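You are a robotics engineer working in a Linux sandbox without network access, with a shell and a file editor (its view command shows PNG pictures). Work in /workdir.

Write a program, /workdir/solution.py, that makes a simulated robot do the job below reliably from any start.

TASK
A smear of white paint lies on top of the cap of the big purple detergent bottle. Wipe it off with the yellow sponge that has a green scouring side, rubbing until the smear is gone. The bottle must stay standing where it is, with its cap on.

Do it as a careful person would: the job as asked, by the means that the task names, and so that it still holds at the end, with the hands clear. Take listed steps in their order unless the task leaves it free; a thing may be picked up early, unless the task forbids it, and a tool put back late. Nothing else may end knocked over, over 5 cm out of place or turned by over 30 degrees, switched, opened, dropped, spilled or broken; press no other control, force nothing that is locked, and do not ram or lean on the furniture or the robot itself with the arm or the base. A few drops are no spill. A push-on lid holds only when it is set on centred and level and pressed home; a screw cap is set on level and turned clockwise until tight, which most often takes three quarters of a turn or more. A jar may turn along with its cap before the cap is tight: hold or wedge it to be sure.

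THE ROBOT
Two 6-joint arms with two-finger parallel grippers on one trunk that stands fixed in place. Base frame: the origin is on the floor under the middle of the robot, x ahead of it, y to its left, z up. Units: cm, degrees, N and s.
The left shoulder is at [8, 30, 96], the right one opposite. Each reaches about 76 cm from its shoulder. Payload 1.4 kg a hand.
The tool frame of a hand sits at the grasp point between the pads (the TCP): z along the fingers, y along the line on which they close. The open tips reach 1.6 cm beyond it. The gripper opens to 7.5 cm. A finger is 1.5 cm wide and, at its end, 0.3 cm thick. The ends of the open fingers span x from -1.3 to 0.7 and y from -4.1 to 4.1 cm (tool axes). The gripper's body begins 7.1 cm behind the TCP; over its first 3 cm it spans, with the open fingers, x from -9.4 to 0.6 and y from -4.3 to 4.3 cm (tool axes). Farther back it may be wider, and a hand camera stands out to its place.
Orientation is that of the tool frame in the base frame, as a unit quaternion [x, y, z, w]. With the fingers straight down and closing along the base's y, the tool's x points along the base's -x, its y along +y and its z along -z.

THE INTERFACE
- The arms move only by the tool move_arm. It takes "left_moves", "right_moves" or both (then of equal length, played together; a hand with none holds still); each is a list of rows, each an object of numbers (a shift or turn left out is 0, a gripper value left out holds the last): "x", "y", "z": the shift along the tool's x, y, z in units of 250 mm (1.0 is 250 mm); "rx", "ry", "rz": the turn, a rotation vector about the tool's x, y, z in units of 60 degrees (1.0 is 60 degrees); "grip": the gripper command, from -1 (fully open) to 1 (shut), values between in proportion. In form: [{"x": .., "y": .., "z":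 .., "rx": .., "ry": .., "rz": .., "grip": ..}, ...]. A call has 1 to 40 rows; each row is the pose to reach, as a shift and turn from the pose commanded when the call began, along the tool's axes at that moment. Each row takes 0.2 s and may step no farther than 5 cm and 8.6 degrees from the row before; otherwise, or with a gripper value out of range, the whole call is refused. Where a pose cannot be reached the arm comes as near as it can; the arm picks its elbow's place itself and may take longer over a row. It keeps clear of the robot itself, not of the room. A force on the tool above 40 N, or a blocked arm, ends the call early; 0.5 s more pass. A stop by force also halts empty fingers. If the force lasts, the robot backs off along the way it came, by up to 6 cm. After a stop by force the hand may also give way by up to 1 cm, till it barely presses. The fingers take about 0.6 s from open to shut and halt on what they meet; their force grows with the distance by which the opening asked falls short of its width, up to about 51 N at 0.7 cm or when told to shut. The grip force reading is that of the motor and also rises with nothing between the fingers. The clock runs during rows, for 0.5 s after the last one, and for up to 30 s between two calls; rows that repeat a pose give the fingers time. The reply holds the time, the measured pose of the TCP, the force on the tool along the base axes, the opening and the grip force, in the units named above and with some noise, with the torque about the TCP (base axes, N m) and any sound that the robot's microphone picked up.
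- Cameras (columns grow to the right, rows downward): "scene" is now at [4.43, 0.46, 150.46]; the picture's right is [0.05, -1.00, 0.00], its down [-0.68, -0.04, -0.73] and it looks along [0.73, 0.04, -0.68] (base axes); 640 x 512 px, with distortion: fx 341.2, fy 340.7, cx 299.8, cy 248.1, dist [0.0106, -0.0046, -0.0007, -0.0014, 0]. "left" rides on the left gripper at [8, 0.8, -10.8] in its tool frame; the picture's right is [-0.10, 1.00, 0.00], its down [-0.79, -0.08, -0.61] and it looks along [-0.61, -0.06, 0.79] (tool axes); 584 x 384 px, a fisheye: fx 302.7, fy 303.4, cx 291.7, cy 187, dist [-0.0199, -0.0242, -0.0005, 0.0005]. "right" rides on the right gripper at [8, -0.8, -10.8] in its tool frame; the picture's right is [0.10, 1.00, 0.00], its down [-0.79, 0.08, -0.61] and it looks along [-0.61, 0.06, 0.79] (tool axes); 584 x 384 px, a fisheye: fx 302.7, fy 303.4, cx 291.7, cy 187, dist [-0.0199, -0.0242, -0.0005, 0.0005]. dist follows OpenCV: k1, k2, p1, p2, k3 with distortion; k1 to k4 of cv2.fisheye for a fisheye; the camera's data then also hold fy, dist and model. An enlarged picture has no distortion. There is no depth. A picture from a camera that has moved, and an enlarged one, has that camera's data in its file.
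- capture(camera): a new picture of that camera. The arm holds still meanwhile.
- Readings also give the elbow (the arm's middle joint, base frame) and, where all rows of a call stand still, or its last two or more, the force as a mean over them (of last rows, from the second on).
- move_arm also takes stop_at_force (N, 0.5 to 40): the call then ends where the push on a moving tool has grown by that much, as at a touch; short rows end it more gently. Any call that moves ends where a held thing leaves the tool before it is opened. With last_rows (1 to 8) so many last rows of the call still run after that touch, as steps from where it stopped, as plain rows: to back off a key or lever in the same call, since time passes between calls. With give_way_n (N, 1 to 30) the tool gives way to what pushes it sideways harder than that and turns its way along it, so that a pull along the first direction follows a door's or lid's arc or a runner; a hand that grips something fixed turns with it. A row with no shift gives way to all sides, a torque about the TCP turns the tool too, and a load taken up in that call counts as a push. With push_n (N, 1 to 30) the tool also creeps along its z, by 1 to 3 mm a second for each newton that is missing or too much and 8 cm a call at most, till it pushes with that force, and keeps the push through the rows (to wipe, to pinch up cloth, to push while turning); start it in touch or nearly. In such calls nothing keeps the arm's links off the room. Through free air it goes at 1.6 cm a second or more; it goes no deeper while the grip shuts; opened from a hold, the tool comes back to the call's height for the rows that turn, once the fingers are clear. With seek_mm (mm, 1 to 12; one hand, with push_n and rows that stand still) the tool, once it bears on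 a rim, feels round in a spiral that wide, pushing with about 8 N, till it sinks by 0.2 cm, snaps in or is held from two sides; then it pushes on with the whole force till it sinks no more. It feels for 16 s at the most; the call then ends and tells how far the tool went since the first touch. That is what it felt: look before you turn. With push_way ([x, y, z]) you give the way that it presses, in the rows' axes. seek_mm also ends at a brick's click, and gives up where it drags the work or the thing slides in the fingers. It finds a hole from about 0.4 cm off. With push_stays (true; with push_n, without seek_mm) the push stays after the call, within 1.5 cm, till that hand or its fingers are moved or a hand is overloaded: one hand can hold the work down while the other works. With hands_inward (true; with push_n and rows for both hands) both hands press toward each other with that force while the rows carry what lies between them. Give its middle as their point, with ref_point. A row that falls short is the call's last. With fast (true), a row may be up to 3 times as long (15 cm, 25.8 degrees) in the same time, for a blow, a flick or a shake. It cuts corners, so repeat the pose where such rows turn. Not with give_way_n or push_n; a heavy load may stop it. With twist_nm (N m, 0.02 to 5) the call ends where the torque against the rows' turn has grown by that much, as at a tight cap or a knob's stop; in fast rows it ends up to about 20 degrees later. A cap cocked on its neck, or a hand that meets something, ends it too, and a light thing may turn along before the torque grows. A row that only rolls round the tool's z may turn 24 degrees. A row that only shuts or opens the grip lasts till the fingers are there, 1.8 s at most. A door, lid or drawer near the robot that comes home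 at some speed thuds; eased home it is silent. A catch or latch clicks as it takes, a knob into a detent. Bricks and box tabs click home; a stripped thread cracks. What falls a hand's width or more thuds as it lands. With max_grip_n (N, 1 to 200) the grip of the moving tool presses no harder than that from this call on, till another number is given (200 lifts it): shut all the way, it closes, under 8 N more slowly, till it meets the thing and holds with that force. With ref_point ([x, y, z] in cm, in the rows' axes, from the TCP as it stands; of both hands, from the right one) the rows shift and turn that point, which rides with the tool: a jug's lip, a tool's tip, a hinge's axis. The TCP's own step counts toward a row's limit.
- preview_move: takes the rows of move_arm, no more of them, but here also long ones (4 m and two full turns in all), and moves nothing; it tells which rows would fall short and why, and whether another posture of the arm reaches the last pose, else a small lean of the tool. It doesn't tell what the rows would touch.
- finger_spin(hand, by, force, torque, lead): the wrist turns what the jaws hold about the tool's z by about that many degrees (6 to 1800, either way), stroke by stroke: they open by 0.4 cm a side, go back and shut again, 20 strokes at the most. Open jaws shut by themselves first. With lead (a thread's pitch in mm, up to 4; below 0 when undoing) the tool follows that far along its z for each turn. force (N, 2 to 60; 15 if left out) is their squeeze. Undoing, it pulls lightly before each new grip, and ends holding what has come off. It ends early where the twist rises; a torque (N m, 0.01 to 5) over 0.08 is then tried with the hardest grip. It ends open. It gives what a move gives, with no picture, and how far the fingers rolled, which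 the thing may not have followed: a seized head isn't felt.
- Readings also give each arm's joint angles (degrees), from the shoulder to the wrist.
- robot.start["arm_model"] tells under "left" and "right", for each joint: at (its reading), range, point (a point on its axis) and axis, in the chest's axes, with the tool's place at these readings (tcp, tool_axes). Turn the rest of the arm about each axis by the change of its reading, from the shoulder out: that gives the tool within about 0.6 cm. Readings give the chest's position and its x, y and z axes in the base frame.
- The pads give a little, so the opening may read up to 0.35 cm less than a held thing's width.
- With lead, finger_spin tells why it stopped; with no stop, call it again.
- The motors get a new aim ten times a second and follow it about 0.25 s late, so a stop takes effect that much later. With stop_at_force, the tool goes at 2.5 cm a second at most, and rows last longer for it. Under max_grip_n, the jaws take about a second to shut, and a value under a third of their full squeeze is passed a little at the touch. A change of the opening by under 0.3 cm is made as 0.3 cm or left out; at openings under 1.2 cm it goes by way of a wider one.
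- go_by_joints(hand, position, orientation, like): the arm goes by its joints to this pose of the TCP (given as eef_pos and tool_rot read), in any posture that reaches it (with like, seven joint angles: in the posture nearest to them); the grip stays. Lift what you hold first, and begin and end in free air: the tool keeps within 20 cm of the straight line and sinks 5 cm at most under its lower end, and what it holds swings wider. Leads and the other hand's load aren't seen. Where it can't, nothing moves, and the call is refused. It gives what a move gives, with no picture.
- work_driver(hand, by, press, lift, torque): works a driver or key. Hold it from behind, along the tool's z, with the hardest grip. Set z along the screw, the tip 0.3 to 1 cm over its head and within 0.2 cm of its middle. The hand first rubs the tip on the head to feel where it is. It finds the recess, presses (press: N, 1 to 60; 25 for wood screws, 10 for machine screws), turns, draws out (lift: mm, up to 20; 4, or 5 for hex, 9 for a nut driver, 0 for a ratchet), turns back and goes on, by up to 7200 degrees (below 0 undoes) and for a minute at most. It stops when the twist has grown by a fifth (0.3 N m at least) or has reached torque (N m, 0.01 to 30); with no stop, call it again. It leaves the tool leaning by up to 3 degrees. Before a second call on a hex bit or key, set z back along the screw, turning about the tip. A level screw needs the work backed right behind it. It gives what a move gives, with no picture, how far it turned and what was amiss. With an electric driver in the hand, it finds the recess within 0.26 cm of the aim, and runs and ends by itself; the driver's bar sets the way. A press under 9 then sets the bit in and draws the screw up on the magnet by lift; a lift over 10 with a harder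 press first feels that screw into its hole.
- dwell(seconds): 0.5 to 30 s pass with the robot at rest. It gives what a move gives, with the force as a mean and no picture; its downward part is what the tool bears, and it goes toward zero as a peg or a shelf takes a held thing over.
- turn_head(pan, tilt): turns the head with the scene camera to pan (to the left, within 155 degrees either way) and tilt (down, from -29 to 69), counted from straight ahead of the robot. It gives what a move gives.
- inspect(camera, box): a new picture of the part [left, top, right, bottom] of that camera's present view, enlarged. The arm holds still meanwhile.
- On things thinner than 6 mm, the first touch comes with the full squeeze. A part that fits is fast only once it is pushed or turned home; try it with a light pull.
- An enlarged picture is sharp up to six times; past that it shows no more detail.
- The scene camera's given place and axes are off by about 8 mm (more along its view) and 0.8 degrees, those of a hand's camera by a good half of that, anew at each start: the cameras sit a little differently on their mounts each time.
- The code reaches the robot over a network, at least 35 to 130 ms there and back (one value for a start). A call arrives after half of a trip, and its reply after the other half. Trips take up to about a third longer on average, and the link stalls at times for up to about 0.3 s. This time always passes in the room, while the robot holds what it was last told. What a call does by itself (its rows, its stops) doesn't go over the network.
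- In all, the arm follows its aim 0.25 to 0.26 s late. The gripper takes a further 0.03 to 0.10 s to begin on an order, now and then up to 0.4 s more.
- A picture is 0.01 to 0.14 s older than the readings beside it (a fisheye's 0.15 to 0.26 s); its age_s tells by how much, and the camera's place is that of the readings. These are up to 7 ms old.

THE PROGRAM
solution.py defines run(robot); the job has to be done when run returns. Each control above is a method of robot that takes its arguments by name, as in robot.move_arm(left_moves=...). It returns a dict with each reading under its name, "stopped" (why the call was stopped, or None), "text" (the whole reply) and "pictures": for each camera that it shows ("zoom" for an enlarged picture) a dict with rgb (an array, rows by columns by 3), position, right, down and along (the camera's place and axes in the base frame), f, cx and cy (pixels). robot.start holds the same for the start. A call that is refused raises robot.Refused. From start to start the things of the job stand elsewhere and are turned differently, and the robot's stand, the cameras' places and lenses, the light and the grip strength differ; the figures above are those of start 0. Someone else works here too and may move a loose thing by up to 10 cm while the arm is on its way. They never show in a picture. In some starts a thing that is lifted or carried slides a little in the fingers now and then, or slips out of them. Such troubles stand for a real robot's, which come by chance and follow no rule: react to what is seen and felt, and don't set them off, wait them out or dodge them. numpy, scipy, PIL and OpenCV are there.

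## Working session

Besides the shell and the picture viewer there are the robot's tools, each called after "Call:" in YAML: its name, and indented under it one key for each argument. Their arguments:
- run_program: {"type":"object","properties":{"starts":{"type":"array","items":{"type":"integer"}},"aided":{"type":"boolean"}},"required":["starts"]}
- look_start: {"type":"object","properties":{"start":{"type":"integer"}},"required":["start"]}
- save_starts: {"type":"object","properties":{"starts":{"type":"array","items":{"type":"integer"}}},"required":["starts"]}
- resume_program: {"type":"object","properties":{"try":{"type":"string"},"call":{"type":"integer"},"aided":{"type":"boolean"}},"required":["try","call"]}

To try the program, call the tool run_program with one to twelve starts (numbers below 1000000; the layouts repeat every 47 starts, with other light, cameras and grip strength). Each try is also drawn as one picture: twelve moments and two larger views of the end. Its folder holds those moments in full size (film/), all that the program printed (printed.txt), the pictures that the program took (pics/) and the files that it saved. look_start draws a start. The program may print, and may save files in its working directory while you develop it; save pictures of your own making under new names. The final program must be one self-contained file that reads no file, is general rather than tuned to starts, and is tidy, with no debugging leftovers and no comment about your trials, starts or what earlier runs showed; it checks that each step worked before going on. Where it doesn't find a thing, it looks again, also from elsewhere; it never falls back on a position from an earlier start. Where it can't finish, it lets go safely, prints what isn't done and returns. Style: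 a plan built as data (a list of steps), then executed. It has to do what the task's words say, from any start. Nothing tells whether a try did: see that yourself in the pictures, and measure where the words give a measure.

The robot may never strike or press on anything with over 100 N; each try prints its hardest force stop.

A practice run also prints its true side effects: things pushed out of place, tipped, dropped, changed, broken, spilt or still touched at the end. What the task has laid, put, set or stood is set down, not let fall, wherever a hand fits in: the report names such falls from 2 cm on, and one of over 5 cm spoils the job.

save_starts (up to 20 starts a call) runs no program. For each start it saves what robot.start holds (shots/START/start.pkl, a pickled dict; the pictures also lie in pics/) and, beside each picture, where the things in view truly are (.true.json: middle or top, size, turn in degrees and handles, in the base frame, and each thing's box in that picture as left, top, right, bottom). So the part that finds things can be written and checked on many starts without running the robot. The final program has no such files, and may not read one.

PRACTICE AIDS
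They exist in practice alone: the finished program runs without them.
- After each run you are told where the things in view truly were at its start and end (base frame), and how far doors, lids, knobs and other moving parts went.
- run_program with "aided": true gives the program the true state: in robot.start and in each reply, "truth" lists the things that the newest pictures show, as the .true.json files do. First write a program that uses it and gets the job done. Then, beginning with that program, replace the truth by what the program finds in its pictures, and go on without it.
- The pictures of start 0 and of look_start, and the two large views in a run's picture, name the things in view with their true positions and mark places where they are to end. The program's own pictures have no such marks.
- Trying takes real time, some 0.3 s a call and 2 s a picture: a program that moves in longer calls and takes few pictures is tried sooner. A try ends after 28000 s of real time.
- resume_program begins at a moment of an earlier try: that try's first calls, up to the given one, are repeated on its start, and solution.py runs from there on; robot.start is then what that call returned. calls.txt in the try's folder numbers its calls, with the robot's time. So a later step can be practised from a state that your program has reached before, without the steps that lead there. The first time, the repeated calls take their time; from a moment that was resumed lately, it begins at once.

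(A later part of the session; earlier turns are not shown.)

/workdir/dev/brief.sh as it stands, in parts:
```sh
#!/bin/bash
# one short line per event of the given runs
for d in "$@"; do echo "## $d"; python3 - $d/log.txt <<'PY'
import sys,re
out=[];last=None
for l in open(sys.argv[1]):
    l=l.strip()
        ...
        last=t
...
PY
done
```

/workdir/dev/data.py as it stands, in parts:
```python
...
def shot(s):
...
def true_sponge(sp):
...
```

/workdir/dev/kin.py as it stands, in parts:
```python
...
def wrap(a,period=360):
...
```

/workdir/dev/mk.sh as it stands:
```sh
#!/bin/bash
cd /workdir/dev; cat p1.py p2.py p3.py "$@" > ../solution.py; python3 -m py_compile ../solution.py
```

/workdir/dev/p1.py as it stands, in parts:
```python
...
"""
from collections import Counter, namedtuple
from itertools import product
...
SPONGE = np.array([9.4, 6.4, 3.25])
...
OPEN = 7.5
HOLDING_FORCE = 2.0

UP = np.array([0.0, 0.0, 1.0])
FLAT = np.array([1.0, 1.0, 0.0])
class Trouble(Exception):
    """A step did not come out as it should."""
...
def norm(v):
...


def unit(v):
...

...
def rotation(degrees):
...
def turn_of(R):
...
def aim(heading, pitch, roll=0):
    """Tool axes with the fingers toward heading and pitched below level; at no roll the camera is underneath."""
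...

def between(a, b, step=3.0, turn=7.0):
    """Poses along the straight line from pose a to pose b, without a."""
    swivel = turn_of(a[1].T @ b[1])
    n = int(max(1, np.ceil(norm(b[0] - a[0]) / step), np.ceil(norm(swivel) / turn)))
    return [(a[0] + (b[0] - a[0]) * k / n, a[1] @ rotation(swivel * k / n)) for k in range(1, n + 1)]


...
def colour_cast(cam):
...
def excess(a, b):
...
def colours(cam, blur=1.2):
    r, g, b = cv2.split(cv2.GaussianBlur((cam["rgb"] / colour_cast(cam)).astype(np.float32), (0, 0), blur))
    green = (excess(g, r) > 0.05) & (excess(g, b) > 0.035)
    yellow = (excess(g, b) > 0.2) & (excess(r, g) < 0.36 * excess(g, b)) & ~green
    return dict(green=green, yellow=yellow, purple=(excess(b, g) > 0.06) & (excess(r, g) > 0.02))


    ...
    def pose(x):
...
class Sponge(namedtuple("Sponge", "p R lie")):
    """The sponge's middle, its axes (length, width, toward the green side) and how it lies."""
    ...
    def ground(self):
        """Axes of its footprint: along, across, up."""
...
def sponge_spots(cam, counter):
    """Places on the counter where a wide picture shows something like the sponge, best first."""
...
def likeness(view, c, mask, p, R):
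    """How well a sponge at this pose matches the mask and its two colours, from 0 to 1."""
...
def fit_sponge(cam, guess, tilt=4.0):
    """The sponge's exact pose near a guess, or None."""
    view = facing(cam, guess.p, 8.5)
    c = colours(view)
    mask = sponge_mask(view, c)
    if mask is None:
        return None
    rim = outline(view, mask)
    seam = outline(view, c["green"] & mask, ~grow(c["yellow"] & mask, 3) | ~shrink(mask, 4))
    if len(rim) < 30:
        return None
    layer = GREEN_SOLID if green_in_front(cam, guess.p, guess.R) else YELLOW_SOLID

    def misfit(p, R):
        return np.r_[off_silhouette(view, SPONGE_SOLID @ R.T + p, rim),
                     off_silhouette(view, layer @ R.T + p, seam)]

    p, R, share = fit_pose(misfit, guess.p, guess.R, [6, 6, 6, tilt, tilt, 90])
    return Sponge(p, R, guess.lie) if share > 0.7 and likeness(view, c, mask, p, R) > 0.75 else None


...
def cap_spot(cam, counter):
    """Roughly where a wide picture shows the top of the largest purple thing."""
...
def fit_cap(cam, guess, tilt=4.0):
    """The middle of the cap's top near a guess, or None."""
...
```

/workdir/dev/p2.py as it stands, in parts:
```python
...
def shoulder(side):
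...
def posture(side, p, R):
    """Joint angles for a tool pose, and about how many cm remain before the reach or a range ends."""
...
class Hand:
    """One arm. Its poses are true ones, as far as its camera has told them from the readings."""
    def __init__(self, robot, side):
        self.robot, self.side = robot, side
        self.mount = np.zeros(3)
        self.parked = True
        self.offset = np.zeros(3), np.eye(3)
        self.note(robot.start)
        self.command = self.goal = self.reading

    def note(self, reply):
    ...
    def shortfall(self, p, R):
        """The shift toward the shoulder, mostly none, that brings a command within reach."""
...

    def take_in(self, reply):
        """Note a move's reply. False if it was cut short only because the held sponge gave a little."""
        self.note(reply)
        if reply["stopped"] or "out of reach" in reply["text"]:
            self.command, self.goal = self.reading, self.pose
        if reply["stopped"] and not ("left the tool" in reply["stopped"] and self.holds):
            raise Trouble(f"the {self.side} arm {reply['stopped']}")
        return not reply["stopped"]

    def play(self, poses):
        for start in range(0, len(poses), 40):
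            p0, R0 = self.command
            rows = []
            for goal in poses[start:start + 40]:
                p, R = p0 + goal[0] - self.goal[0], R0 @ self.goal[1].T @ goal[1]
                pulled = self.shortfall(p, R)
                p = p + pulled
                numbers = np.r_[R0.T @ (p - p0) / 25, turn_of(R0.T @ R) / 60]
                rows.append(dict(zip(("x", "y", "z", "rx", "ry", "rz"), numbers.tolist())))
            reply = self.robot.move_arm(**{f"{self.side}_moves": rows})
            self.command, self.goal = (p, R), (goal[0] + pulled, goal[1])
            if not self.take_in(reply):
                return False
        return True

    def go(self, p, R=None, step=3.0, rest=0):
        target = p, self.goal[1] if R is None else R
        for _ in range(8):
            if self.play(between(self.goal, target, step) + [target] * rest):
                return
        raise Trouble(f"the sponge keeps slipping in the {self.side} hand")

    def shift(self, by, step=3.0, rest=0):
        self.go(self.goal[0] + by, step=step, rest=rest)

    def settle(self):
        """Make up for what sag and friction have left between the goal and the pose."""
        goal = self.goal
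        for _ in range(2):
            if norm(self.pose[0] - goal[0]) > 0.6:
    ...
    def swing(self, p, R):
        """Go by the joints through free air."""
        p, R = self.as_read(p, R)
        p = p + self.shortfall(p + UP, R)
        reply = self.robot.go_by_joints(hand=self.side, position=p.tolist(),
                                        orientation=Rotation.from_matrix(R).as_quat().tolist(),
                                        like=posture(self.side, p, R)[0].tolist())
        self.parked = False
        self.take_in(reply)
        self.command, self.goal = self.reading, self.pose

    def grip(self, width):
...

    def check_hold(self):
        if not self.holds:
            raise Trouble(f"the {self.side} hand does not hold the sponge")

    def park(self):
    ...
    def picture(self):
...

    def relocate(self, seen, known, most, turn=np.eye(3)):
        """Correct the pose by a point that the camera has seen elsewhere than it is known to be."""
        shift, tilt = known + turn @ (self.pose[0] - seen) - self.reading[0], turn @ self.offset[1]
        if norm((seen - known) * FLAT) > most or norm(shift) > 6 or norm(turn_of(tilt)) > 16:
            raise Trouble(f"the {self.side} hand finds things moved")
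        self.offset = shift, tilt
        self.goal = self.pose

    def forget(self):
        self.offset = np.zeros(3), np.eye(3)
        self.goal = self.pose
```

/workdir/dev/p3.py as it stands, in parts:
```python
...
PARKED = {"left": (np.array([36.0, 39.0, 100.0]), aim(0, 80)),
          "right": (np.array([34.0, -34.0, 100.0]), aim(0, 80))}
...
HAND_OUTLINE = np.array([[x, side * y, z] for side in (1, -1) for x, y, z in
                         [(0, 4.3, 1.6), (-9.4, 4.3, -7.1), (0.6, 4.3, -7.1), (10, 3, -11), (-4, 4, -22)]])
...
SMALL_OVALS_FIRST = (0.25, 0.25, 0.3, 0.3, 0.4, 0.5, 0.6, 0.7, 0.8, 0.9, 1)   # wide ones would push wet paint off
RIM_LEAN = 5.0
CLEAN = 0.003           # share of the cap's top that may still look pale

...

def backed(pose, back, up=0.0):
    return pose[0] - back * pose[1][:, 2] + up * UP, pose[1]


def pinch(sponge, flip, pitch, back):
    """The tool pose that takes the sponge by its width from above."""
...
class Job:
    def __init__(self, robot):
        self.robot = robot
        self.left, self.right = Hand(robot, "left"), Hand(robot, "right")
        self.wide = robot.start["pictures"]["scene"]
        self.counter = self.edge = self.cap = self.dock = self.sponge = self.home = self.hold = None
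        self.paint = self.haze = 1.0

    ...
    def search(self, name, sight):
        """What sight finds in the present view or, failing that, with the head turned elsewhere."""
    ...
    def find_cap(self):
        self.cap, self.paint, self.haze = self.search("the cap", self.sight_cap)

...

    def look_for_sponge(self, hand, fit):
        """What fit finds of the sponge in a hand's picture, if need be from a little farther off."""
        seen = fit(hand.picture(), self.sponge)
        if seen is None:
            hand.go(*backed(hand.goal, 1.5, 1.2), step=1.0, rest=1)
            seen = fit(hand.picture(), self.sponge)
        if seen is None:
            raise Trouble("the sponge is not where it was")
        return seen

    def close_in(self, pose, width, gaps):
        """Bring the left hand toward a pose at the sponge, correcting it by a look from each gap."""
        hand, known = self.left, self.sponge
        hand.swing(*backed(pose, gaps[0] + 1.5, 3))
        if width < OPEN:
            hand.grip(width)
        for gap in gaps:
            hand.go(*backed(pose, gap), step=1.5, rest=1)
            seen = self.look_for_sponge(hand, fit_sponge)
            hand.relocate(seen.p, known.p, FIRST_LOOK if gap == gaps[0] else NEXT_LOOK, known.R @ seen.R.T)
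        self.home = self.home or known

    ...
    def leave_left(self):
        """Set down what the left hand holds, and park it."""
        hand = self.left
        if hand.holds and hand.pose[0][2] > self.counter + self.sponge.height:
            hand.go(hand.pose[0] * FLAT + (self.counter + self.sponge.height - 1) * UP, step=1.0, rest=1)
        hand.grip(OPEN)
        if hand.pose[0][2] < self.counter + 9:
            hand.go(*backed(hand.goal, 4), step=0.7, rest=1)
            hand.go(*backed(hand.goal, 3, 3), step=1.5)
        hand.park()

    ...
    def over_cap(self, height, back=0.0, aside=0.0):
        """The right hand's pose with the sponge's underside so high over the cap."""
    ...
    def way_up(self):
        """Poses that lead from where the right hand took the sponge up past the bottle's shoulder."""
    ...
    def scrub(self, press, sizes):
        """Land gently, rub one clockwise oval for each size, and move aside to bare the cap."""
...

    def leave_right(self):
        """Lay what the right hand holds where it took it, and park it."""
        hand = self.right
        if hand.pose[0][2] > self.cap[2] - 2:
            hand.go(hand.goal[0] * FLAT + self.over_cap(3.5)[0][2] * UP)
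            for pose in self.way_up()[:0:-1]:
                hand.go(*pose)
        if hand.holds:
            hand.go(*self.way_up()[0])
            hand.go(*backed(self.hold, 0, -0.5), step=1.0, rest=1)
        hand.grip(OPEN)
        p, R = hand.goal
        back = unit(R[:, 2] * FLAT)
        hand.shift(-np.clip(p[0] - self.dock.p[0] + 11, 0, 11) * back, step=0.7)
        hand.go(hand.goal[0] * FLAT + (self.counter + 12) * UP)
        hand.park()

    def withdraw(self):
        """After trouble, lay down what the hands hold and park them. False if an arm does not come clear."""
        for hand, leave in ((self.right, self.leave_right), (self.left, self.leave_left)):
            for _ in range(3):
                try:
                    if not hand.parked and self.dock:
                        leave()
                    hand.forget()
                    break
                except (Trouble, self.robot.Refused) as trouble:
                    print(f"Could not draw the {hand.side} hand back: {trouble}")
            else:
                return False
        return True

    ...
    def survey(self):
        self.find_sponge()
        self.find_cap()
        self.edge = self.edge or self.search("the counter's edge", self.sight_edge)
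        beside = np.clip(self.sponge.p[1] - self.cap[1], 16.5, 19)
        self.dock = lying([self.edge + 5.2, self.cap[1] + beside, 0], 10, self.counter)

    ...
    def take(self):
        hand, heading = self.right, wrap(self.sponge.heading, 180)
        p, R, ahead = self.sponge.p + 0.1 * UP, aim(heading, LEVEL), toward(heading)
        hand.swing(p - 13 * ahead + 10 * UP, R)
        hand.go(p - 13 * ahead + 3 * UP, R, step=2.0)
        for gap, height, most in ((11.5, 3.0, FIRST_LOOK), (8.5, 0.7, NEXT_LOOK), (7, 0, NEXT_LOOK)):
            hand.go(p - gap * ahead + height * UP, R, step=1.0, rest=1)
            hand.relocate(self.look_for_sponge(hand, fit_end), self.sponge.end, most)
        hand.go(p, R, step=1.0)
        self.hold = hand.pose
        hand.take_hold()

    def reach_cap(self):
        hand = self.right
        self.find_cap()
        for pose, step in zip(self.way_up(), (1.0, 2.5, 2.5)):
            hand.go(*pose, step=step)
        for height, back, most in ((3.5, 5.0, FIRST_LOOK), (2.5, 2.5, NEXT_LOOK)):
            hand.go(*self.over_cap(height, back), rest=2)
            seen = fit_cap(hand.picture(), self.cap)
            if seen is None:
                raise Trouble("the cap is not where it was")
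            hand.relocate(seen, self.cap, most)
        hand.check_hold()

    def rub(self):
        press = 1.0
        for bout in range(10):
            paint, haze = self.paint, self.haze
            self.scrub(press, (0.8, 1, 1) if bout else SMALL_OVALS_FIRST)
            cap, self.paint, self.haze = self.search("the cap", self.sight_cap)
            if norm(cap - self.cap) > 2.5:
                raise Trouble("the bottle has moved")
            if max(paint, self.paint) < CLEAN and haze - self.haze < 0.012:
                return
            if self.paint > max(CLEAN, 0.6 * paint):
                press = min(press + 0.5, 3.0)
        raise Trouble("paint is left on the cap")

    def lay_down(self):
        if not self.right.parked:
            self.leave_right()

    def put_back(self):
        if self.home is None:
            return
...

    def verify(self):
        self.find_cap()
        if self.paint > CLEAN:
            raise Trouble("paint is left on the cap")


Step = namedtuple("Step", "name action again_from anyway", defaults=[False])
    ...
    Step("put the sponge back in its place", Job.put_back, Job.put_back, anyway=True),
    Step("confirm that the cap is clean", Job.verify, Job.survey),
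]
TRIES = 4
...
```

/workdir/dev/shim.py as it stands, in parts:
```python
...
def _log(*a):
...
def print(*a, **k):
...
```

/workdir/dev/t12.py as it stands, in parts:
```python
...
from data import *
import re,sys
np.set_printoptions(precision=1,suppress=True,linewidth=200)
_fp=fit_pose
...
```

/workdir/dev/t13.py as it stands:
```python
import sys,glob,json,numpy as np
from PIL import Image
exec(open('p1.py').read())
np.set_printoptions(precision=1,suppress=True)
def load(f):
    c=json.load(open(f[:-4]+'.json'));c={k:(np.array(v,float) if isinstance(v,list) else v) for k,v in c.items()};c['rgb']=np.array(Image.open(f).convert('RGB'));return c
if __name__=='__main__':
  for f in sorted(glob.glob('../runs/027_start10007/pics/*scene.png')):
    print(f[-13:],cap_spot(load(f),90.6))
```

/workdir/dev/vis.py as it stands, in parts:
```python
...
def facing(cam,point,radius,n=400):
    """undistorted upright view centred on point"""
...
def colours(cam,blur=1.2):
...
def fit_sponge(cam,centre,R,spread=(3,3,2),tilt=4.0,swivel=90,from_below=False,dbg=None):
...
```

```bash
cd /workdir/dev; cat > t15.py <<'E'
import pickle,glob,re
exec(open('p1.py').read()+open('p2.py').read()+open('p3.py').read())
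np.set_printoptions(precision=1,suppress=True,linewidth=160)
M=pickle.load(open('/workdir/shots/0/start.pkl','rb'))['arm_model']
def fk(side,q):
    m=M[side];p=np.array(m['tcp']);R=np.array(m['tool_axes']).T
    for j in range(6,-1,-1):
        T=rotation(np.array(m['axis'][j])*(q[j]-m['at'][j]));c=np.array(m['point'][j]);p=c+T@(p-c);R=T@R
    return p+[0,0,96],R
def path(side,a,b):
    qa,qb=posture(side,*a)[0],posture(side,*b)[0]
    return [fk(side,qa+(qb-qa)*s) for s in np.linspace(0,1,9)]
if __name__=='__main__':
    a=(np.array([37.4,11.2,100.0]),aim(3,5))
    for p,R in path('right',a,PARKED['right']): print(p,(HAND_OUTLINE@R.T+p)[:,0].max().round(1))
    print([round(posture('right',*q)[1],1) for q in between(a,PARKED['right'])])
    for b in [(np.array([50.7,19.2,101.2]),aim(-79,47)),(np.array([58.5,7.2,100.3]),aim(0,47)),(np.array([41.5,7,100.6]),aim(30,47)),(np.array([52,-1,100.6]),aim(30,47))]:
        print()
        for p,R in path('left',b,PARKED['left'])[:5]: print(p,end=' ')
E
python3 t15.py
```

```text
[ 37.4  11.2 100. ] 39.2
[42.9  6.1 99.5] 44.6
[46.9 -0.2 98.9] 48.6
[49.1 -7.2 98.2] 50.7
[ 49.2 -14.4  97.6] 50.9
[ 47.4 -21.2  97.4] 50.5
[ 44.  -27.   97.6] 49.2
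[ 39.3 -31.4  98.5] 46.3
[ 33.9 -34.  100. ] 42.0
[np.float64(8.3), np.float64(9.5), np.float64(11.0), np.float64(12.5), np.float64(14.3), np.float64(16.1), np.float64(18.0), np.float64(18.7), np.float64(17.0), np.float64(15.5), np.float64(13.9), np.float64(12.3), np.float64(10.6), np.float64(9.0), np.float64(7.3), np.float64(5.7)]

[ 50.7  19.3 101.2] [ 49.5  22.4 100.9] [ 48.   25.3 100.7] [ 46.4  28.1 100.6] [ 44.5  30.7 100.5] 
[ 58.4   7.2 100.3] [ 57.6  12.9 100.3] [ 56.   18.3 100.4] [ 53.7  23.2 100.4] [ 50.9  27.6 100.4] 
[ 41.5   7.  100.6] [ 42.2  11.7 100.2] [42.4 16.3 99.9] [42.1 20.8 99.8] [41.4 25.  99.8] 
[49.6  1.1 98.8] [50.7  7.  99.5] [ 50.8  12.8 100.1] [ 50.   18.5 100.7] [ 48.4  23.9 101. ] 
```

```bash
cd /workdir; cat > solution.py <<'E'
def run(robot):
    robot.capture(camera="left")
    for k in range(2):
        robot.move_arm(left_moves=[{"z":-0.04,"x":-0.04},{"z":-0.08,"x":-0.08},{"z":-0.08,"x":-0.08}])
        robot.capture(camera="left")
E
```

```text
(no output)
```

Call:
resume_program:
  try: "027_start654321"
  call: 12

```text
start 654321: the program ran to its end; ended at 11 s after 5 calls; force stops 0; side effects: sponge was laid on the spill, not wiped over it; picture: runs/029_start654321/film.png
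truly, at the start (base frame, cm): sponge middle [50.3, 10.3, 91.6]; canvas patch middle [61.7, -37.7, 90.1], its own corners [[69.5, -46.0, 90.7], [70.0, -30.4, 90.1], [54.3, -29.7, 90.2], [53.8, -45.4, 90.1]], 100% lying open; laundry detergent middle [60.0, -15.0, 104.1], turned 90.0 degrees; lid middle [60.0, -15.0, 116.6], turned 90.0 degrees; teaspoon middle [80.0, -23.0, 90.7], turned 90.0 degrees; acrylic paints drawer middle [63.9, -60.5, 70.3], slid to 0.0 (shut 0.0, open 35.0); dye bottle middle [59.0, 8.8, 56.2], turned -92.0 degrees
truly, at the end (base frame, cm): sponge middle [50.3, 10.3, 91.6]; canvas patch middle [61.7, -37.7, 90.1], its own corners [[69.5, -46.0, 90.7], [70.0, -30.4, 90.1], [54.3, -29.7, 90.2], [53.8, -45.4, 90.1]], 100% lying open; laundry detergent middle [60.0, -15.0, 104.1], turned 90.0 degrees; mixing dish middle [76.0, -3.0, 91.0], turned 90.0 degrees; lid middle [60.0, -15.0, 116.6], turned 90.0 degrees
truly, parts that move: acrylic paints drawer slides from 0 (shut) to 350 (open) mm: 0 at the start, 0 to 0 on the way, 0 at the end
```

```bash
cd /workdir/dev; ./mk.sh; d=../runs/$(ls ../runs | tail -1); ls $d/pics/*.png; mkdir -p glare; cp $d/pics/*left.* glare/; cat > t14.py <<'E'
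exec(open('t13.py').read().split("if __name__")[0])
out=[]
for f in sorted(glob.glob('glare/*.png'))[-3:]:
    cam=load(f);g=Sponge(np.array([52.2,10.6,90.6]),rotation(101.2*UP),'green up')
    s=fit_sponge(cam,g);print(s and (s.p,s.heading,s.ground[:,2]*57.3),colour_cast(cam).round(2).tolist())
    v=facing(cam,g.p,8.5);c=colours(v);im=v['rgb'].copy()
    r,gg,b=cv2.split(cv2.GaussianBlur((v["rgb"]/colour_cast(v)).astype(np.float32),(0,0),1.2))
    if not out:
        for y in range(70,200,12):print(y,v['rgb'][y,250],round(float(excess(gg,r)[y,250]),3),round(float(excess(gg,b)[y,250]),3))
    m=im.copy();m[c['green']]=(0,255,0);m[c['yellow']]=(255,255,0)
    out.append(cv2.resize(np.vstack([im,m]),None,fx=.7,fy=.7))
Image.fromarray(np.hstack(out)).save('m.jpg')
E
python3 t14.py
```

```text
../runs/029_start654321/pics/015_left.png
../runs/029_start654321/pics/017_left.png
../runs/029_start654321/pics/020_left.png
(array([50.4,  9.5, 91.4]), 92.99379349625937, array([ -2.9, -14.6,  55.3])) [1.09, 1.02, 0.89]
70 [182 178 166] 0.023 -0.033
82 [185 180 170] 0.024 -0.037
94 [104 122 104] 0.109 0.01
106 [104 124 104] 0.116 0.019
118 [ 99 117  99] 0.113 0.014
130 [ 99 117  98] 0.118 0.021
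142 [59 82 63] 0.182 0.063
154 [13 29 11] 0.329 0.307
166 [43 40 15] 0.002 0.35
178 [93 77 31] -0.059 0.348
190 [94 76 29] -0.067 0.354
(array([50.8,  9.8, 92.7]), 96.68010225576985, array([-4.8, -1. , 57.1])) [1.08, 1.02, 0.9]
(array([51.1,  9.9, 92.8]), 97.33272761657271, array([-5.3, -0.3, 57.1])) [1.07, 1.02, 0.91]
```

View /workdir/dev/m.jpg

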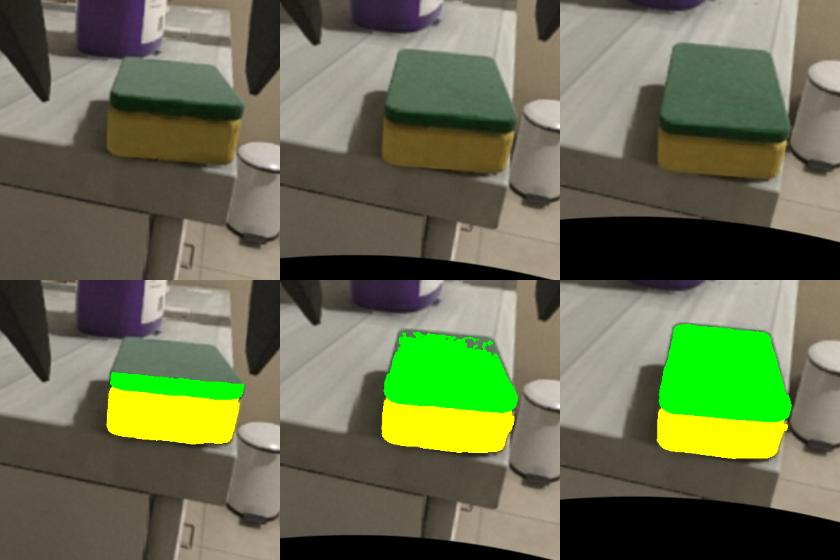

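```bash
cd /workdir/dev; python3 - <<'E'
def edit(f,pairs):
    p=open(f).read()
    for a,b in pairs:
        if isinstance(a,tuple): a=p[p.index(a[0]):p.index(a[1])] if a[1] else p[p.index(a[0]):]
        assert p.count(a)==1,a
        p=p.replace(a,b)
    open(f,'w').write(p)
edit('p1.py',[
('from collections import','import re\nfrom collections import'),
(('    green = (excess(g, r) > 0.05)','    return dict(green='),'''    not_red, not_blue = excess(g, r), excess(g, b)
    green_in_glare = (not_red > 0.08) & (not_red < 0.25) & (not_blue > -0.015)
    green = (not_red > 0.05) & (not_blue > 0.035) | green_in_glare
    yellow = (not_blue > 0.2) & (not_red > -0.36 * not_blue) & ~green
'''),
('purple=(excess(b, g) > 0.06) & (excess(r, g) > 0.02))','purple=(not_blue < -0.06) & (not_red < -0.02))'),
('''    return Sponge(p, R, guess.lie) if share > 0.7 and likeness(view, c, mask, p, R) > 0.75 else None''',
'''    seen = Sponge(p, R, guess.lie)
    level = seen.ground[2, 2] > np.cos(np.radians(12))
    return seen if level and share > 0.7 and likeness(view, c, mask, p, R) > 0.75 else None'''),
])
edit('p2.py',[
('''        self.parked = True
        self.offset''','''        self.parked = True
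        self.leeway = 1.0
        self.offset'''),
(('    def take_in(','    def shift('),'''    def take_in(self, reply):
        """Note a move's reply. False if it was cut short as if the sponge had left, though it is still held."""
        self.note(reply)
        self.parked = False
        if reply["stopped"] or "out of reach" in reply["text"]:
            self.command, self.goal = self.reading, self.pose
        if reply["stopped"] and not ("left the tool" in reply["stopped"] and self.holds):
            raise Trouble(f"the {self.side} arm {reply['stopped']}")
        return not reply["stopped"]

    def send(self, poses):
        """One call's worth of poses. Gives how many of them were passed."""
        p0, R0 = self.command
        rows = []
        for goal in poses:
            p, R = p0 + goal[0] - self.goal[0], R0 @ self.goal[1].T @ goal[1]
            pulled = self.shortfall(p, R)
            numbers = np.r_[R0.T @ (p + pulled - p0) / 25, turn_of(R0.T @ R) / 60]
            rows.append(dict(zip(("x", "y", "z", "rx", "ry", "rz"), numbers.tolist())))
        reply = self.robot.move_arm(**{f"{self.side}_moves": rows})
        self.command, self.goal = (p + pulled, R), (goal[0] + pulled, goal[1])
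        if self.take_in(reply):
            return len(poses)
        row = re.search(r"row (\\d+)", reply["stopped"])
        return int(row[1]) - 1 if row else 0

    def play(self, poses):
        for _ in range(len(poses) // MOST_ROWS + 12):
            poses = poses[self.send(poses[:MOST_ROWS]):]
            if not poses:
                return
            poses = between(self.goal, poses[0], step=1.5) + poses[1:]
        raise Trouble(f"the sponge keeps slipping in the {self.side} hand")

    def go(self, p, R=None, step=3.0, rest=0):
        target = p, self.goal[1] if R is None else R
        self.play(between(self.goal, target, step) + [target] * rest)

'''),
('''        """Go by the joints through free air."""''','''        """Go by the joints through free air. The way bulges away from the shoulder."""'''),
('''        self.parked = False
        self.take_in(reply)
        self.command, self.goal = self.reading, self.pose
''','''        self.take_in(reply)
        self.command, self.goal = self.reading, self.pose
'''),
('''    def check_hold(self):''','''    def let_go(self):
        for _ in range(3):
            if self.width > OPEN - 0.3:
                return
            self.grip(OPEN)
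        raise Trouble(f"the {self.side} hand does not open")

    def check_hold(self):'''),
(('    def relocate(','    def forget('),'''    def look_for(self, name, fit, known):
        """What fit finds near a known place in this hand's picture, if need be from farther off and higher."""
        for attempt in range(3):
            if attempt:
                self.go(*backed(self.goal, 1.5, 1.2), step=1.0, rest=1)
            seen = fit(self.picture(), known)
            if seen is not None:
                return seen
        raise Trouble(f"{name} is not where it was")

    def relocate(self, seen, known, most, turn=np.eye(3)):
        """Correct the pose by a point that the camera has seen elsewhere than it is known to be."""
        shift, tilt = known + turn @ (self.pose[0] - seen) - self.reading[0], turn @ self.offset[1]
        if max(norm((seen - known) * FLAT) / most, norm(shift) / 6, norm(turn_of(tilt)) / 16) > self.leeway:
            self.leeway += 0.15
            raise Trouble(f"the {self.side} hand finds things moved")
        self.offset = shift, tilt
        self.goal = self.pose

'''),
])
edit('p1.py',[
('HOLDING_FORCE = 2.0\n','HOLDING_FORCE = 2.0\nMOST_ROWS = 40\n'),
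('''def between(a, b''','''def backed(pose, back, up=0.0):
    return pose[0] - back * pose[1][:, 2] + up * UP, pose[1]


def between(a, b'''),
])
edit('p3.py',[
('''def backed(pose, back, up=0.0):
    return pose[0] - back * pose[1][:, 2] + up * UP, pose[1]


''',''),
(('    def look_for_sponge(','    def close_in('),''),
('self.look_for_sponge(hand, fit_sponge)','hand.look_for("the sponge", fit_sponge, known)'),
('self.look_for_sponge(hand, fit_end)','hand.look_for("the sponge", fit_end, self.sponge)'),
('''            seen = fit_cap(hand.picture(), self.cap)
            if seen is None:
                raise Trouble("the cap is not where it was")
            hand.relocate(seen, self.cap, most)''','''            hand.relocate(hand.look_for("the cap", fit_cap, self.cap), self.cap, most)'''),
('''        hand.swing(p - 13 * ahead + 10 * UP, R)
''','''        hand.go(p - 13 * ahead + 10 * UP, R)
'''),
('''rest=1)
        hand.grip(OPEN)
        if hand.pose''','''rest=1)
        hand.let_go()
        if hand.pose'''),
(('    def leave_right(','    def withdraw('),'''    def leave_right(self):
        """Lay what the right hand holds where it took it, and park it by a straight way before the bottle."""
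        hand = self.right
        if hand.pose[0][2] > self.cap[2] - 2:
            hand.go(hand.goal[0] * FLAT + self.over_cap(3.5)[0][2] * UP)
            hand.go(*self.way_up()[2])
        if hand.pose[0][2] > self.counter + 17:
            hand.go(*self.way_up()[1])
        if hand.holds:
            hand.go(*self.way_up()[0])
            hand.go(*backed(self.hold, 0, -0.5), step=1.0, rest=1)
        hand.let_go()
        p, R = hand.goal
        hand.shift(-np.clip(p[0] - self.dock.p[0] + 11, 0, 11) * unit(R[:, 2] * FLAT), step=0.7)
        hand.go(hand.goal[0] * FLAT + (self.counter + 12) * UP)
        hand.go(*PARKED["right"])
        hand.park()

'''),
('''        for _ in range(8):
            off =''','''        for _ in range(8):
            if self.sponge.height > SPONGE[2]:
                raise Trouble(f"the sponge stands {self.sponge.lie}")
            off ='''),
(('        for bout in range(10):','            cap, self.paint'),'''        for _ in range(10):
            paint, haze = self.paint, self.haze
            self.scrub(press, SMALL_OVALS_FIRST if paint > 0.4 else WIDE_OVALS)
'''),
('RIM_LEAN = 5.0\n','WIDE_OVALS = (0.8, 1, 1)\nRIM_LEAN = 5.0\n'),
('''        self.edge = self.edge or''','''        self.stand = self.cap if self.stand is None else self.stand
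        self.edge = self.edge or'''),
('self.cap = self.dock =','self.cap = self.stand = self.dock ='),
('''            raise Trouble("paint is left on the cap")


''','''            raise Trouble("paint is left on the cap")

    def verify_bottle(self):
        if norm(self.cap - self.stand) > 2.5:
            raise Trouble(f"it stands {norm(self.cap - self.stand):.0f} cm from its place")


'''),
('''    def verify(self):''','''    def verify_cap(self):'''),
('''Job.verify, Job.survey),
''','''Job.verify_cap, Job.survey),
    Step("confirm that the bottle has stayed in place", Job.verify_bottle, Job.verify_cap),
'''),
])
E
./mk.sh shim.py; python3 t14.py | grep array; cat > t16.py <<'E'
exec(open('p1.py').read())
from data import *
bad=0;err=[];extra=[]
for s in range(60):
    st,T=shot(s);cam=st['pictures']['scene'];p,h=true_sponge(T['sponge'])
    spots=sponge_spots(cam,90);k=[i for i,q in enumerate(spots) if norm((q-p)*FLAT)<5]
    if k[:1]!=[0]:print(s,k,len(spots))
    for n in ('scene','left'):
        c=st['pictures'][n];r,g,b=cv2.split(cv2.GaussianBlur((c['rgb']/colour_cast(c)).astype(np.float32),(0,0),1.2))
        extra.append((colours(c)['green']&~((excess(g,r)>.05)&(excess(g,b)>.035))).mean())
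    q=cap_spot(cam,90);err.append(norm((q-T['lid']['centre'])*FLAT))
print('newly green share: median',np.median(extra),'max',max(extra),int(np.argmax(extra)),'cap err',max(err))
E
python3 t16.py
```

```text
(array([50.5,  9.9, 92.8]), 97.308907023493, array([-5.3,  0.1, 57.1])) [1.09, 1.02, 0.89]
(array([50.8,  9.9, 92.9]), 97.23184451512768, array([-5.3,  0.1, 57.1])) [1.08, 1.02, 0.9]
(array([51.1,  9.9, 92.9]), 97.1681250470901, array([-5.3, -0. , 57.1])) [1.07, 1.02, 0.91]Traceback (most recent call last):
  File "/workdir/dev/t16.py", line 11, in <module>
    q=cap_spot(cam,90);err.append(norm((q-T['lid']['centre'])*FLAT))
                                          ~^^^^^^^
KeyError: 'lid'
```

```bash
cd /workdir/dev; sed -i "s/T\['lid'\]\['centre'\]/T['laundry detergent']['centre']/" t16.py; python3 t16.py
cat > fault.py <<'E'

# ---- injected faults, chosen by the picture noise of the start
_F = {}
_run2 = run
def run(robot):
    _F["k"] = int(robot.start["pictures"]["scene"]["rgb"].sum()) % 4
    _log("== FAULT", _F["k"])
    _run2(robot)
_go = Hand.go
def go(h, p, R=None, step=3.0, rest=0):
    _go(h, p, R, step, rest)
    k = _F["k"]
    if h.holds and "done" not in _F and (k, h.side) in ((0, "left"), (1, "right")):
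        _F["done"] = 1; _log("== DROP", h.pose[0])
        h.note(h.robot.move_arm(**{h.side + "_moves": [{"grip": -1}]}))
        h.note(h.robot.move_arm(**{h.side + "_moves": [{"grip": -0.2}]})) if h.side == "left" and h.pose[0][2] > 96 else None
Hand.go = go
_fs = Job.find_sponge
def find_sponge(job):
    _fs(job)
    _F["n"] = _F.get("n", 0) + 1
    if "done" in _F: return
    if _F["k"] == 2:
        _F["done"] = 1; _log("== STALE"); job.sponge = job.sponge._replace(p=job.sponge.p + [-4, 6, 0])
    if _F["k"] == 3 and job.dock and norm((job.sponge.p - job.dock.p)[:1]) < 1.2 and abs(wrap(job.sponge.heading - 10, 180)) < 15:
        _F["done"] = 1; _log("== STALE"); job.sponge = job.sponge._replace(p=job.sponge.p + [0, 3.5, 0]); job.dock = job.dock._replace(p=job.dock.p + [0, 6, 0]); job.sponge.p[1] += 3
Job.find_sponge = find_sponge
E
./mk.sh shim.py fault.py; python3 - <<'E'
from data import *
from collections import defaultdict
D=defaultdict(list)
for s in range(13,47):D[int(shot(s)[0]['pictures']['scene']['rgb'].sum())%4].append(s)
print(dict(D))
E
```

```text
newly green share: median 0.0006341037140589327 max 0.006077875285388128 21 cap err 5.265394172625689
{1: [13, 22, 23, 25, 29, 33, 35, 43], 3: [14, 15, 17, 18, 27, 28, 34, 36, 41, 46], 2: [16, 30, 31, 37, 38, 42, 44, 45], 0: [19, 20, 21, 24, 26, 32, 39, 40]}
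```

```bash
cd /workdir/dev; echo "print(sorted([(round(e,1),s) for s,e in enumerate(err)])[-5:])" >> t16.py; python3 t16.py | tail -1
```

```text
[(3.7, 22), (3.8, 2), (4.5, 8), (5.2, 45), (5.3, 44)]
```

Call:
run_program:
  starts: [20,21,22,23,16,14]
  aided: true

```text
start 20: the program ran to its end; ended at 148 s after 105 calls; force stops 0; side effects: none; picture: runs/030_start20/film.png
truly, at the start (base frame, cm): sponge middle [54.2, 6.1, 91.6]; canvas patch middle [56.7, -32.7, 90.1], its own corners [[64.5, -41.0, 90.7], [65.0, -25.4, 90.1], [49.3, -24.7, 90.2], [48.8, -40.4, 90.1]], 100% lying open; laundry detergent middle [55.0, -10.0, 104.1], turned 90.0 degrees; dye bottle middle [54.0, 13.8, 56.2], turned -92.0 degrees; mixing dish middle [71.0, 2.0, 91.0], turned 90.0 degrees; acrylic paints drawer middle [58.9, -55.5, 70.3], slid to 0.0 (shut 0.0, open 35.0); lid middle [55.0, -10.0, 116.6], turned 90.0 degrees
truly, at the end (base frame, cm): sponge middle [54.3, 6.1, 91.6]; canvas patch middle [56.7, -32.7, 90.1], its own corners [[64.5, -41.0, 90.7], [65.0, -25.4, 90.1], [49.3, -24.7, 90.2], [48.8, -40.4, 90.1]], 100% lying open; laundry detergent middle [55.0, -10.0, 104.1], turned 90.0 degrees; lid middle [55.0, -10.0, 116.6], turned 90.0 degrees; acrylic paints drawer middle [58.9, -55.5, 70.3], slid to 0.0 (shut 0.0, open 35.0); teaspoon middle [75.0, -18.0, 90.7], turned 90.0 degrees
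truly, parts that move: acrylic paints drawer slides from 0 (shut) to 350 (open) mm: 0 at the start, 0 to 0 on the way, 0 at the end; small spray bottle trigger turns from 0 (shut) to 20 (open) degrees: -0 at the start, -0 to -0 on the way, -0 at the end; dyes cupboard door turns from 0 (shut) to 100 (open) degrees: 0 at the start, 0 to 0 on the way, 0 at the end
Could not take the sponge flat: the right hand finds things moved
Done: the cap is clean and the sponge is put back.

start 21: the program ran to its end; ended at 195 s after 140 calls; force stops 0; side effects: none; picture: runs/030_start21/film.png
truly, at the start (base frame, cm): sponge middle [49.8, 12.5, 91.6]; canvas patch middle [56.7, -32.7, 90.1], its own corners [[64.5, -41.0, 90.7], [65.0, -25.4, 90.1], [49.3, -24.7, 90.2], [48.8, -40.4, 90.1]], 100% lying open; laundry detergent middle [55.0, -10.0, 104.1], turned 90.0 degrees; dye bottle middle [54.0, 13.8, 56.2], turned -92.0 degrees; acrylic paints drawer middle [58.9, -55.5, 70.3], slid to 0.0 (shut 0.0, open 35.0); mixing dish middle [71.0, 2.0, 91.0], turned 90.0 degrees; lid middle [55.0, -10.0, 116.6], turned 90.0 degrees
truly, at the end (base frame, cm): sponge middle [49.9, 11.9, 91.6]; canvas patch middle [56.7, -32.7, 90.1], its own corners [[64.5, -41.0, 90.7], [65.0, -25.4, 90.1], [49.3, -24.7, 90.2], [48.8, -40.4, 90.1]], 100% lying open; laundry detergent middle [55.0, -10.0, 104.1], turned 90.0 degrees; lid middle [55.0, -10.0, 116.6], turned 90.0 degrees; acrylic paints drawer middle [58.9, -55.5, 70.3], slid to 0.0 (shut 0.0, open 35.0)
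truly, parts that move: acrylic paints drawer slides from 0 (shut) to 350 (open) mm: 0 at the start, 0 to 0 on the way, 0 at the end; small spray bottle trigger turns from 0 (shut) to 20 (open) degrees: -0 at the start, -0 to -0 on the way, -0 at the end; dyes cupboard door turns from 0 (shut) to 100 (open) degrees: 0 at the start, 0 to 0 on the way, 0 at the end
Could not bring the sponge to the edge: the left hand does not hold the sponge
Done: the cap is clean and the sponge is put back.

start 22: the program ran to its end; ended at 160 s after 103 calls; force stops 0; side effects: none; picture: runs/030_start22/film.png
truly, at the start (base frame, cm): sponge middle [58.7, 6.9, 91.6]; canvas patch middle [61.7, -32.7, 90.1], its own corners [[69.5, -41.0, 90.7], [70.0, -25.4, 90.1], [54.3, -24.7, 90.2], [53.8, -40.4, 90.1]], 100% lying open; laundry detergent middle [60.0, -10.0, 104.1], turned 90.0 degrees; acrylic paints drawer middle [63.9, -55.5, 70.3], slid to 0.0 (shut 0.0, open 35.0); lid middle [60.0, -10.0, 116.6], turned 90.0 degrees; dye bottle middle [59.0, 13.8, 56.2], turned -92.0 degrees; teaspoon middle [80.0, -18.0, 90.7], turned 90.0 degrees
truly, at the end (base frame, cm): sponge middle [58.9, 6.5, 91.6]; canvas patch middle [61.7, -32.7, 90.1], its own corners [[69.5, -41.0, 90.7], [70.0, -25.4, 90.1], [54.3, -24.7, 90.2], [53.8, -40.4, 90.1]], 100% lying open; laundry detergent middle [60.0, -10.0, 104.1], turned 90.0 degrees; lid middle [60.0, -10.0, 116.6], turned 90.0 degrees
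truly, parts that move: acrylic paints drawer slides from 0 (shut) to 350 (open) mm: 0 at the start, 0 to 0 on the way, 0 at the end; small spray bottle trigger turns from 0 (shut) to 20 (open) degrees: -0 at the start, -0 to -0 on the way, -0 at the end; dyes cupboard door turns from 0 (shut) to 100 (open) degrees: 0 at the start, 0 to 0 on the way, 0 at the end
Could not take the sponge flat: the right hand finds things moved
Done: the cap is clean and the sponge is put back.

start 23: the program ran to its end; ended at 191 s after 138 calls; force stops 0; side effects: none; picture: runs/030_start23/film.png
truly, at the start (base frame, cm): sponge middle [51.0, 15.5, 91.6]; canvas patch middle [61.7, -32.7, 90.1], its own corners [[69.5, -41.0, 90.7], [70.0, -25.4, 90.1], [54.3, -24.7, 90.2], [53.8, -40.4, 90.1]], 100% lying open; laundry detergent middle [60.0, -10.0, 104.1], turned 90.0 degrees; acrylic paints drawer middle [63.9, -55.5, 70.3], slid to 0.0 (shut 0.0, open 35.0); lid middle [60.0, -10.0, 116.6], turned 90.0 degrees; dye bottle middle [59.0, 13.8, 56.2], turned -92.0 degrees; teaspoon middle [80.0, -18.0, 90.7], turned 90.0 degrees
truly, at the end (base frame, cm): sponge middle [51.0, 15.2, 91.6]; canvas patch middle [61.7, -32.7, 90.1], its own corners [[69.5, -41.0, 90.7], [70.0, -25.4, 90.1], [54.3, -24.7, 90.2], [53.8, -40.4, 90.1]], 100% lying open; laundry detergent middle [60.0, -10.0, 104.1], turned 90.0 degrees; lid middle [60.0, -10.0, 116.6], turned 90.0 degrees
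truly, parts that move: acrylic paints drawer slides from 0 (shut) to 350 (open) mm: 0 at the start, 0 to 0 on the way, 0 at the end; dyes cupboard door turns from 0 (shut) to 100 (open) degrees: 0 at the start, 0 to 0 on the way, 0 at the end
Could not bring the sponge to the edge: the left hand does not hold the sponge
Done: the cap is clean and the sponge is put back.

start 16: the program ran to its end; ended at 141 s after 101 calls; force stops 0; side effects: none; picture: runs/030_start16/film.png
truly, at the start (base frame, cm): sponge middle [48.1, 10.6, 91.6]; canvas patch middle [56.7, -37.7, 90.1], its own corners [[64.5, -46.0, 90.7], [65.0, -30.4, 90.1], [49.3, -29.7, 90.2], [48.8, -45.4, 90.1]], 100% lying open; laundry detergent middle [55.0, -15.0, 104.1], turned 90.0 degrees; lid middle [55.0, -15.0, 116.6], turned 90.0 degrees
truly, at the end (base frame, cm): sponge middle [48.0, 10.6, 91.6]; canvas patch middle [56.7, -37.7, 90.1], its own corners [[64.5, -46.0, 90.7], [65.0, -30.4, 90.1], [49.3, -29.7, 90.2], [48.8, -45.4, 90.1]], 100% lying open; laundry detergent middle [55.0, -15.0, 104.1], turned 90.0 degrees; lid middle [55.0, -15.0, 116.6], turned 90.0 degrees
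truly, parts that move: small spray bottle trigger turns from 0 (shut) to 20 (open) degrees: -0 at the start, -0 to -0 on the way, -0 at the end; dyes cupboard door turns from 0 (shut) to 100 (open) degrees: 0 at the start, 0 to 0 on the way, 0 at the end
Could not bring the sponge to the edge: the left hand finds things moved
Done: the cap is clean and the sponge is put back.

start 14: the program ran to its end; ended at 153 s after 109 calls; force stops 0; side effects: none; picture: runs/030_start14/film.png
truly, at the start (base frame, cm): sponge middle [52.2, 12.3, 91.6]; canvas patch middle [61.7, -32.7, 90.1], its own corners [[69.5, -41.0, 90.7], [70.0, -25.4, 90.1], [54.3, -24.7, 90.2], [53.8, -40.4, 90.1]], 100% lying open; laundry detergent middle [60.0, -10.0, 104.1], turned 90.0 degrees; acrylic paints drawer middle [63.9, -55.5, 70.3], slid to 0.0 (shut 0.0, open 35.0); lid middle [60.0, -10.0, 116.6], turned 90.0 degrees; dye bottle middle [59.0, 13.8, 56.2], turned -92.0 degrees; teaspoon middle [80.0, -18.0, 90.7], turned 90.0 degrees
truly, at the end (base frame, cm): sponge middle [52.4, 12.5, 91.6]; canvas patch middle [61.7, -32.7, 90.1], its own corners [[69.5, -41.0, 90.7], [70.0, -25.4, 90.1], [54.3, -24.7, 90.2], [53.8, -40.4, 90.1]], 100% lying open; laundry detergent middle [60.0, -10.0, 104.1], turned 90.0 degrees; lid middle [60.0, -10.0, 116.6], turned 90.0 degrees
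truly, parts that move: acrylic paints drawer slides from 0 (shut) to 350 (open) mm: 0 at the start, 0 to 0 on the way, 0 at the end; dyes cupboard door turns from 0 (shut) to 100 (open) degrees: 0 at the start, 0 to 0 on the way, 0 at the end
Could not bring the sponge to the edge: the left hand does not hold the sponge
Done: the cap is clean and the sponge is put back.
```

```bash
cd /workdir/runs; ../dev/brief.sh 030_* | sed 's/!gave\[[^]]*\]/!g/g' | cut -c1-250
```

```text
## 030_start14
FAULT 0 [52.2,12.3]-53 p.946/.468 lift_over DROP [52.4 13.5 93.9] 
  !PRINT Could not bring the sponge to the edge: the left hand does not hold the sponge
  withdraw p.937/.445 lift_over [51.6,8.4]10 [51.6,8.6,91.7] 10 p.936/.444 s1.0 p.000/.052 s1.0 p.000/.051 [52.7,8.7]10 lift_over [52.4,12.5]-55 p.000/.052 DONE
## 030_start16
FAULT 2 [48.1,10.6]-8 STALE p.942/.477 lift_over 
  !PRINT Could not bring the sponge to the edge: the left hand finds things moved
  withdraw p.942/.460 lift_over [47.0,4.7]8 [47.1,4.6,91.7] 8 p.940/.457 s1.0 p.000/.049 s1.0 p.000/.047 [49.2,4.0]10 lift_over [48.0,10.6]-9 p.000/.046 DONE
## 030_start20
FAULT 3 [54.2,6.1]-4 p.954/.473 lift_over !g [46.0,6.7]9 STALE 
  !PRINT Could not take the sponge flat: the right hand finds things moved
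  withdraw p.947/.450 !g [46.2,6.8,91.8] 9 p.951/.452 s1.0 p.000/.052 s1.0 p.000/.051 [46.9,6.7]10 lift_over !g [54.3,6.1]-5 p.000/.053 DONE
## 030_start21
FAULT 0 [49.8,12.5]49 p.944/.477 slide [48.5,13.5]-11 lift_over DROP [48.1 14.2 96. ] 
  !PRINT Could not bring the sponge to the edge: the left hand does not hold the sponge
  withdraw [48.4,13.6]-12 p.940/.455 lift_over !g [46.3,9.0]10 [46.3,9.5,91.7] 8 p.940/.455 s1.0 p.000/.049 s1.0 p.000/.046 [47.4,9.0]10 lift_over [49.5,12.3]24 slide [49.9,11.9]46 !fit_sponge None p.000/.048 DONE
## 030_start22
FAULT 3 [58.7,6.9]15 p.947/.471 lift_over !g [51.6,7.4]11 STALE 
  !PRINT Could not take the sponge flat: the right hand finds things moved
  withdraw p.943/.450 !g [51.6,7.7,91.7] 9 p.943/.450 s1.0 p.000/.046 s1.0 p.000/.044 [52.3,7.8]11 lift_over [58.9,6.5]13 p.000/.045 DONE
## 030_start23
FAULT 0 [51.0,15.5]60 p.940/.474 slide [49.8,16.2]6 lift_over !g DROP [49.1 14.7 95.2] 
  !PRINT Could not bring the sponge to the edge: the left hand does not hold the sponge
  withdraw [49.7,16.0]5 p.939/.453 lift_over [51.4,8.8]11 !g [51.5,8.9,91.8] 9 p.937/.453 s1.0 p.000/.048 s1.0 p.000/.046 [53.0,8.9]12 lift_over [51.0,15.2]34 slide [51.0,15.2]54 p.000/.048 DONE
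```

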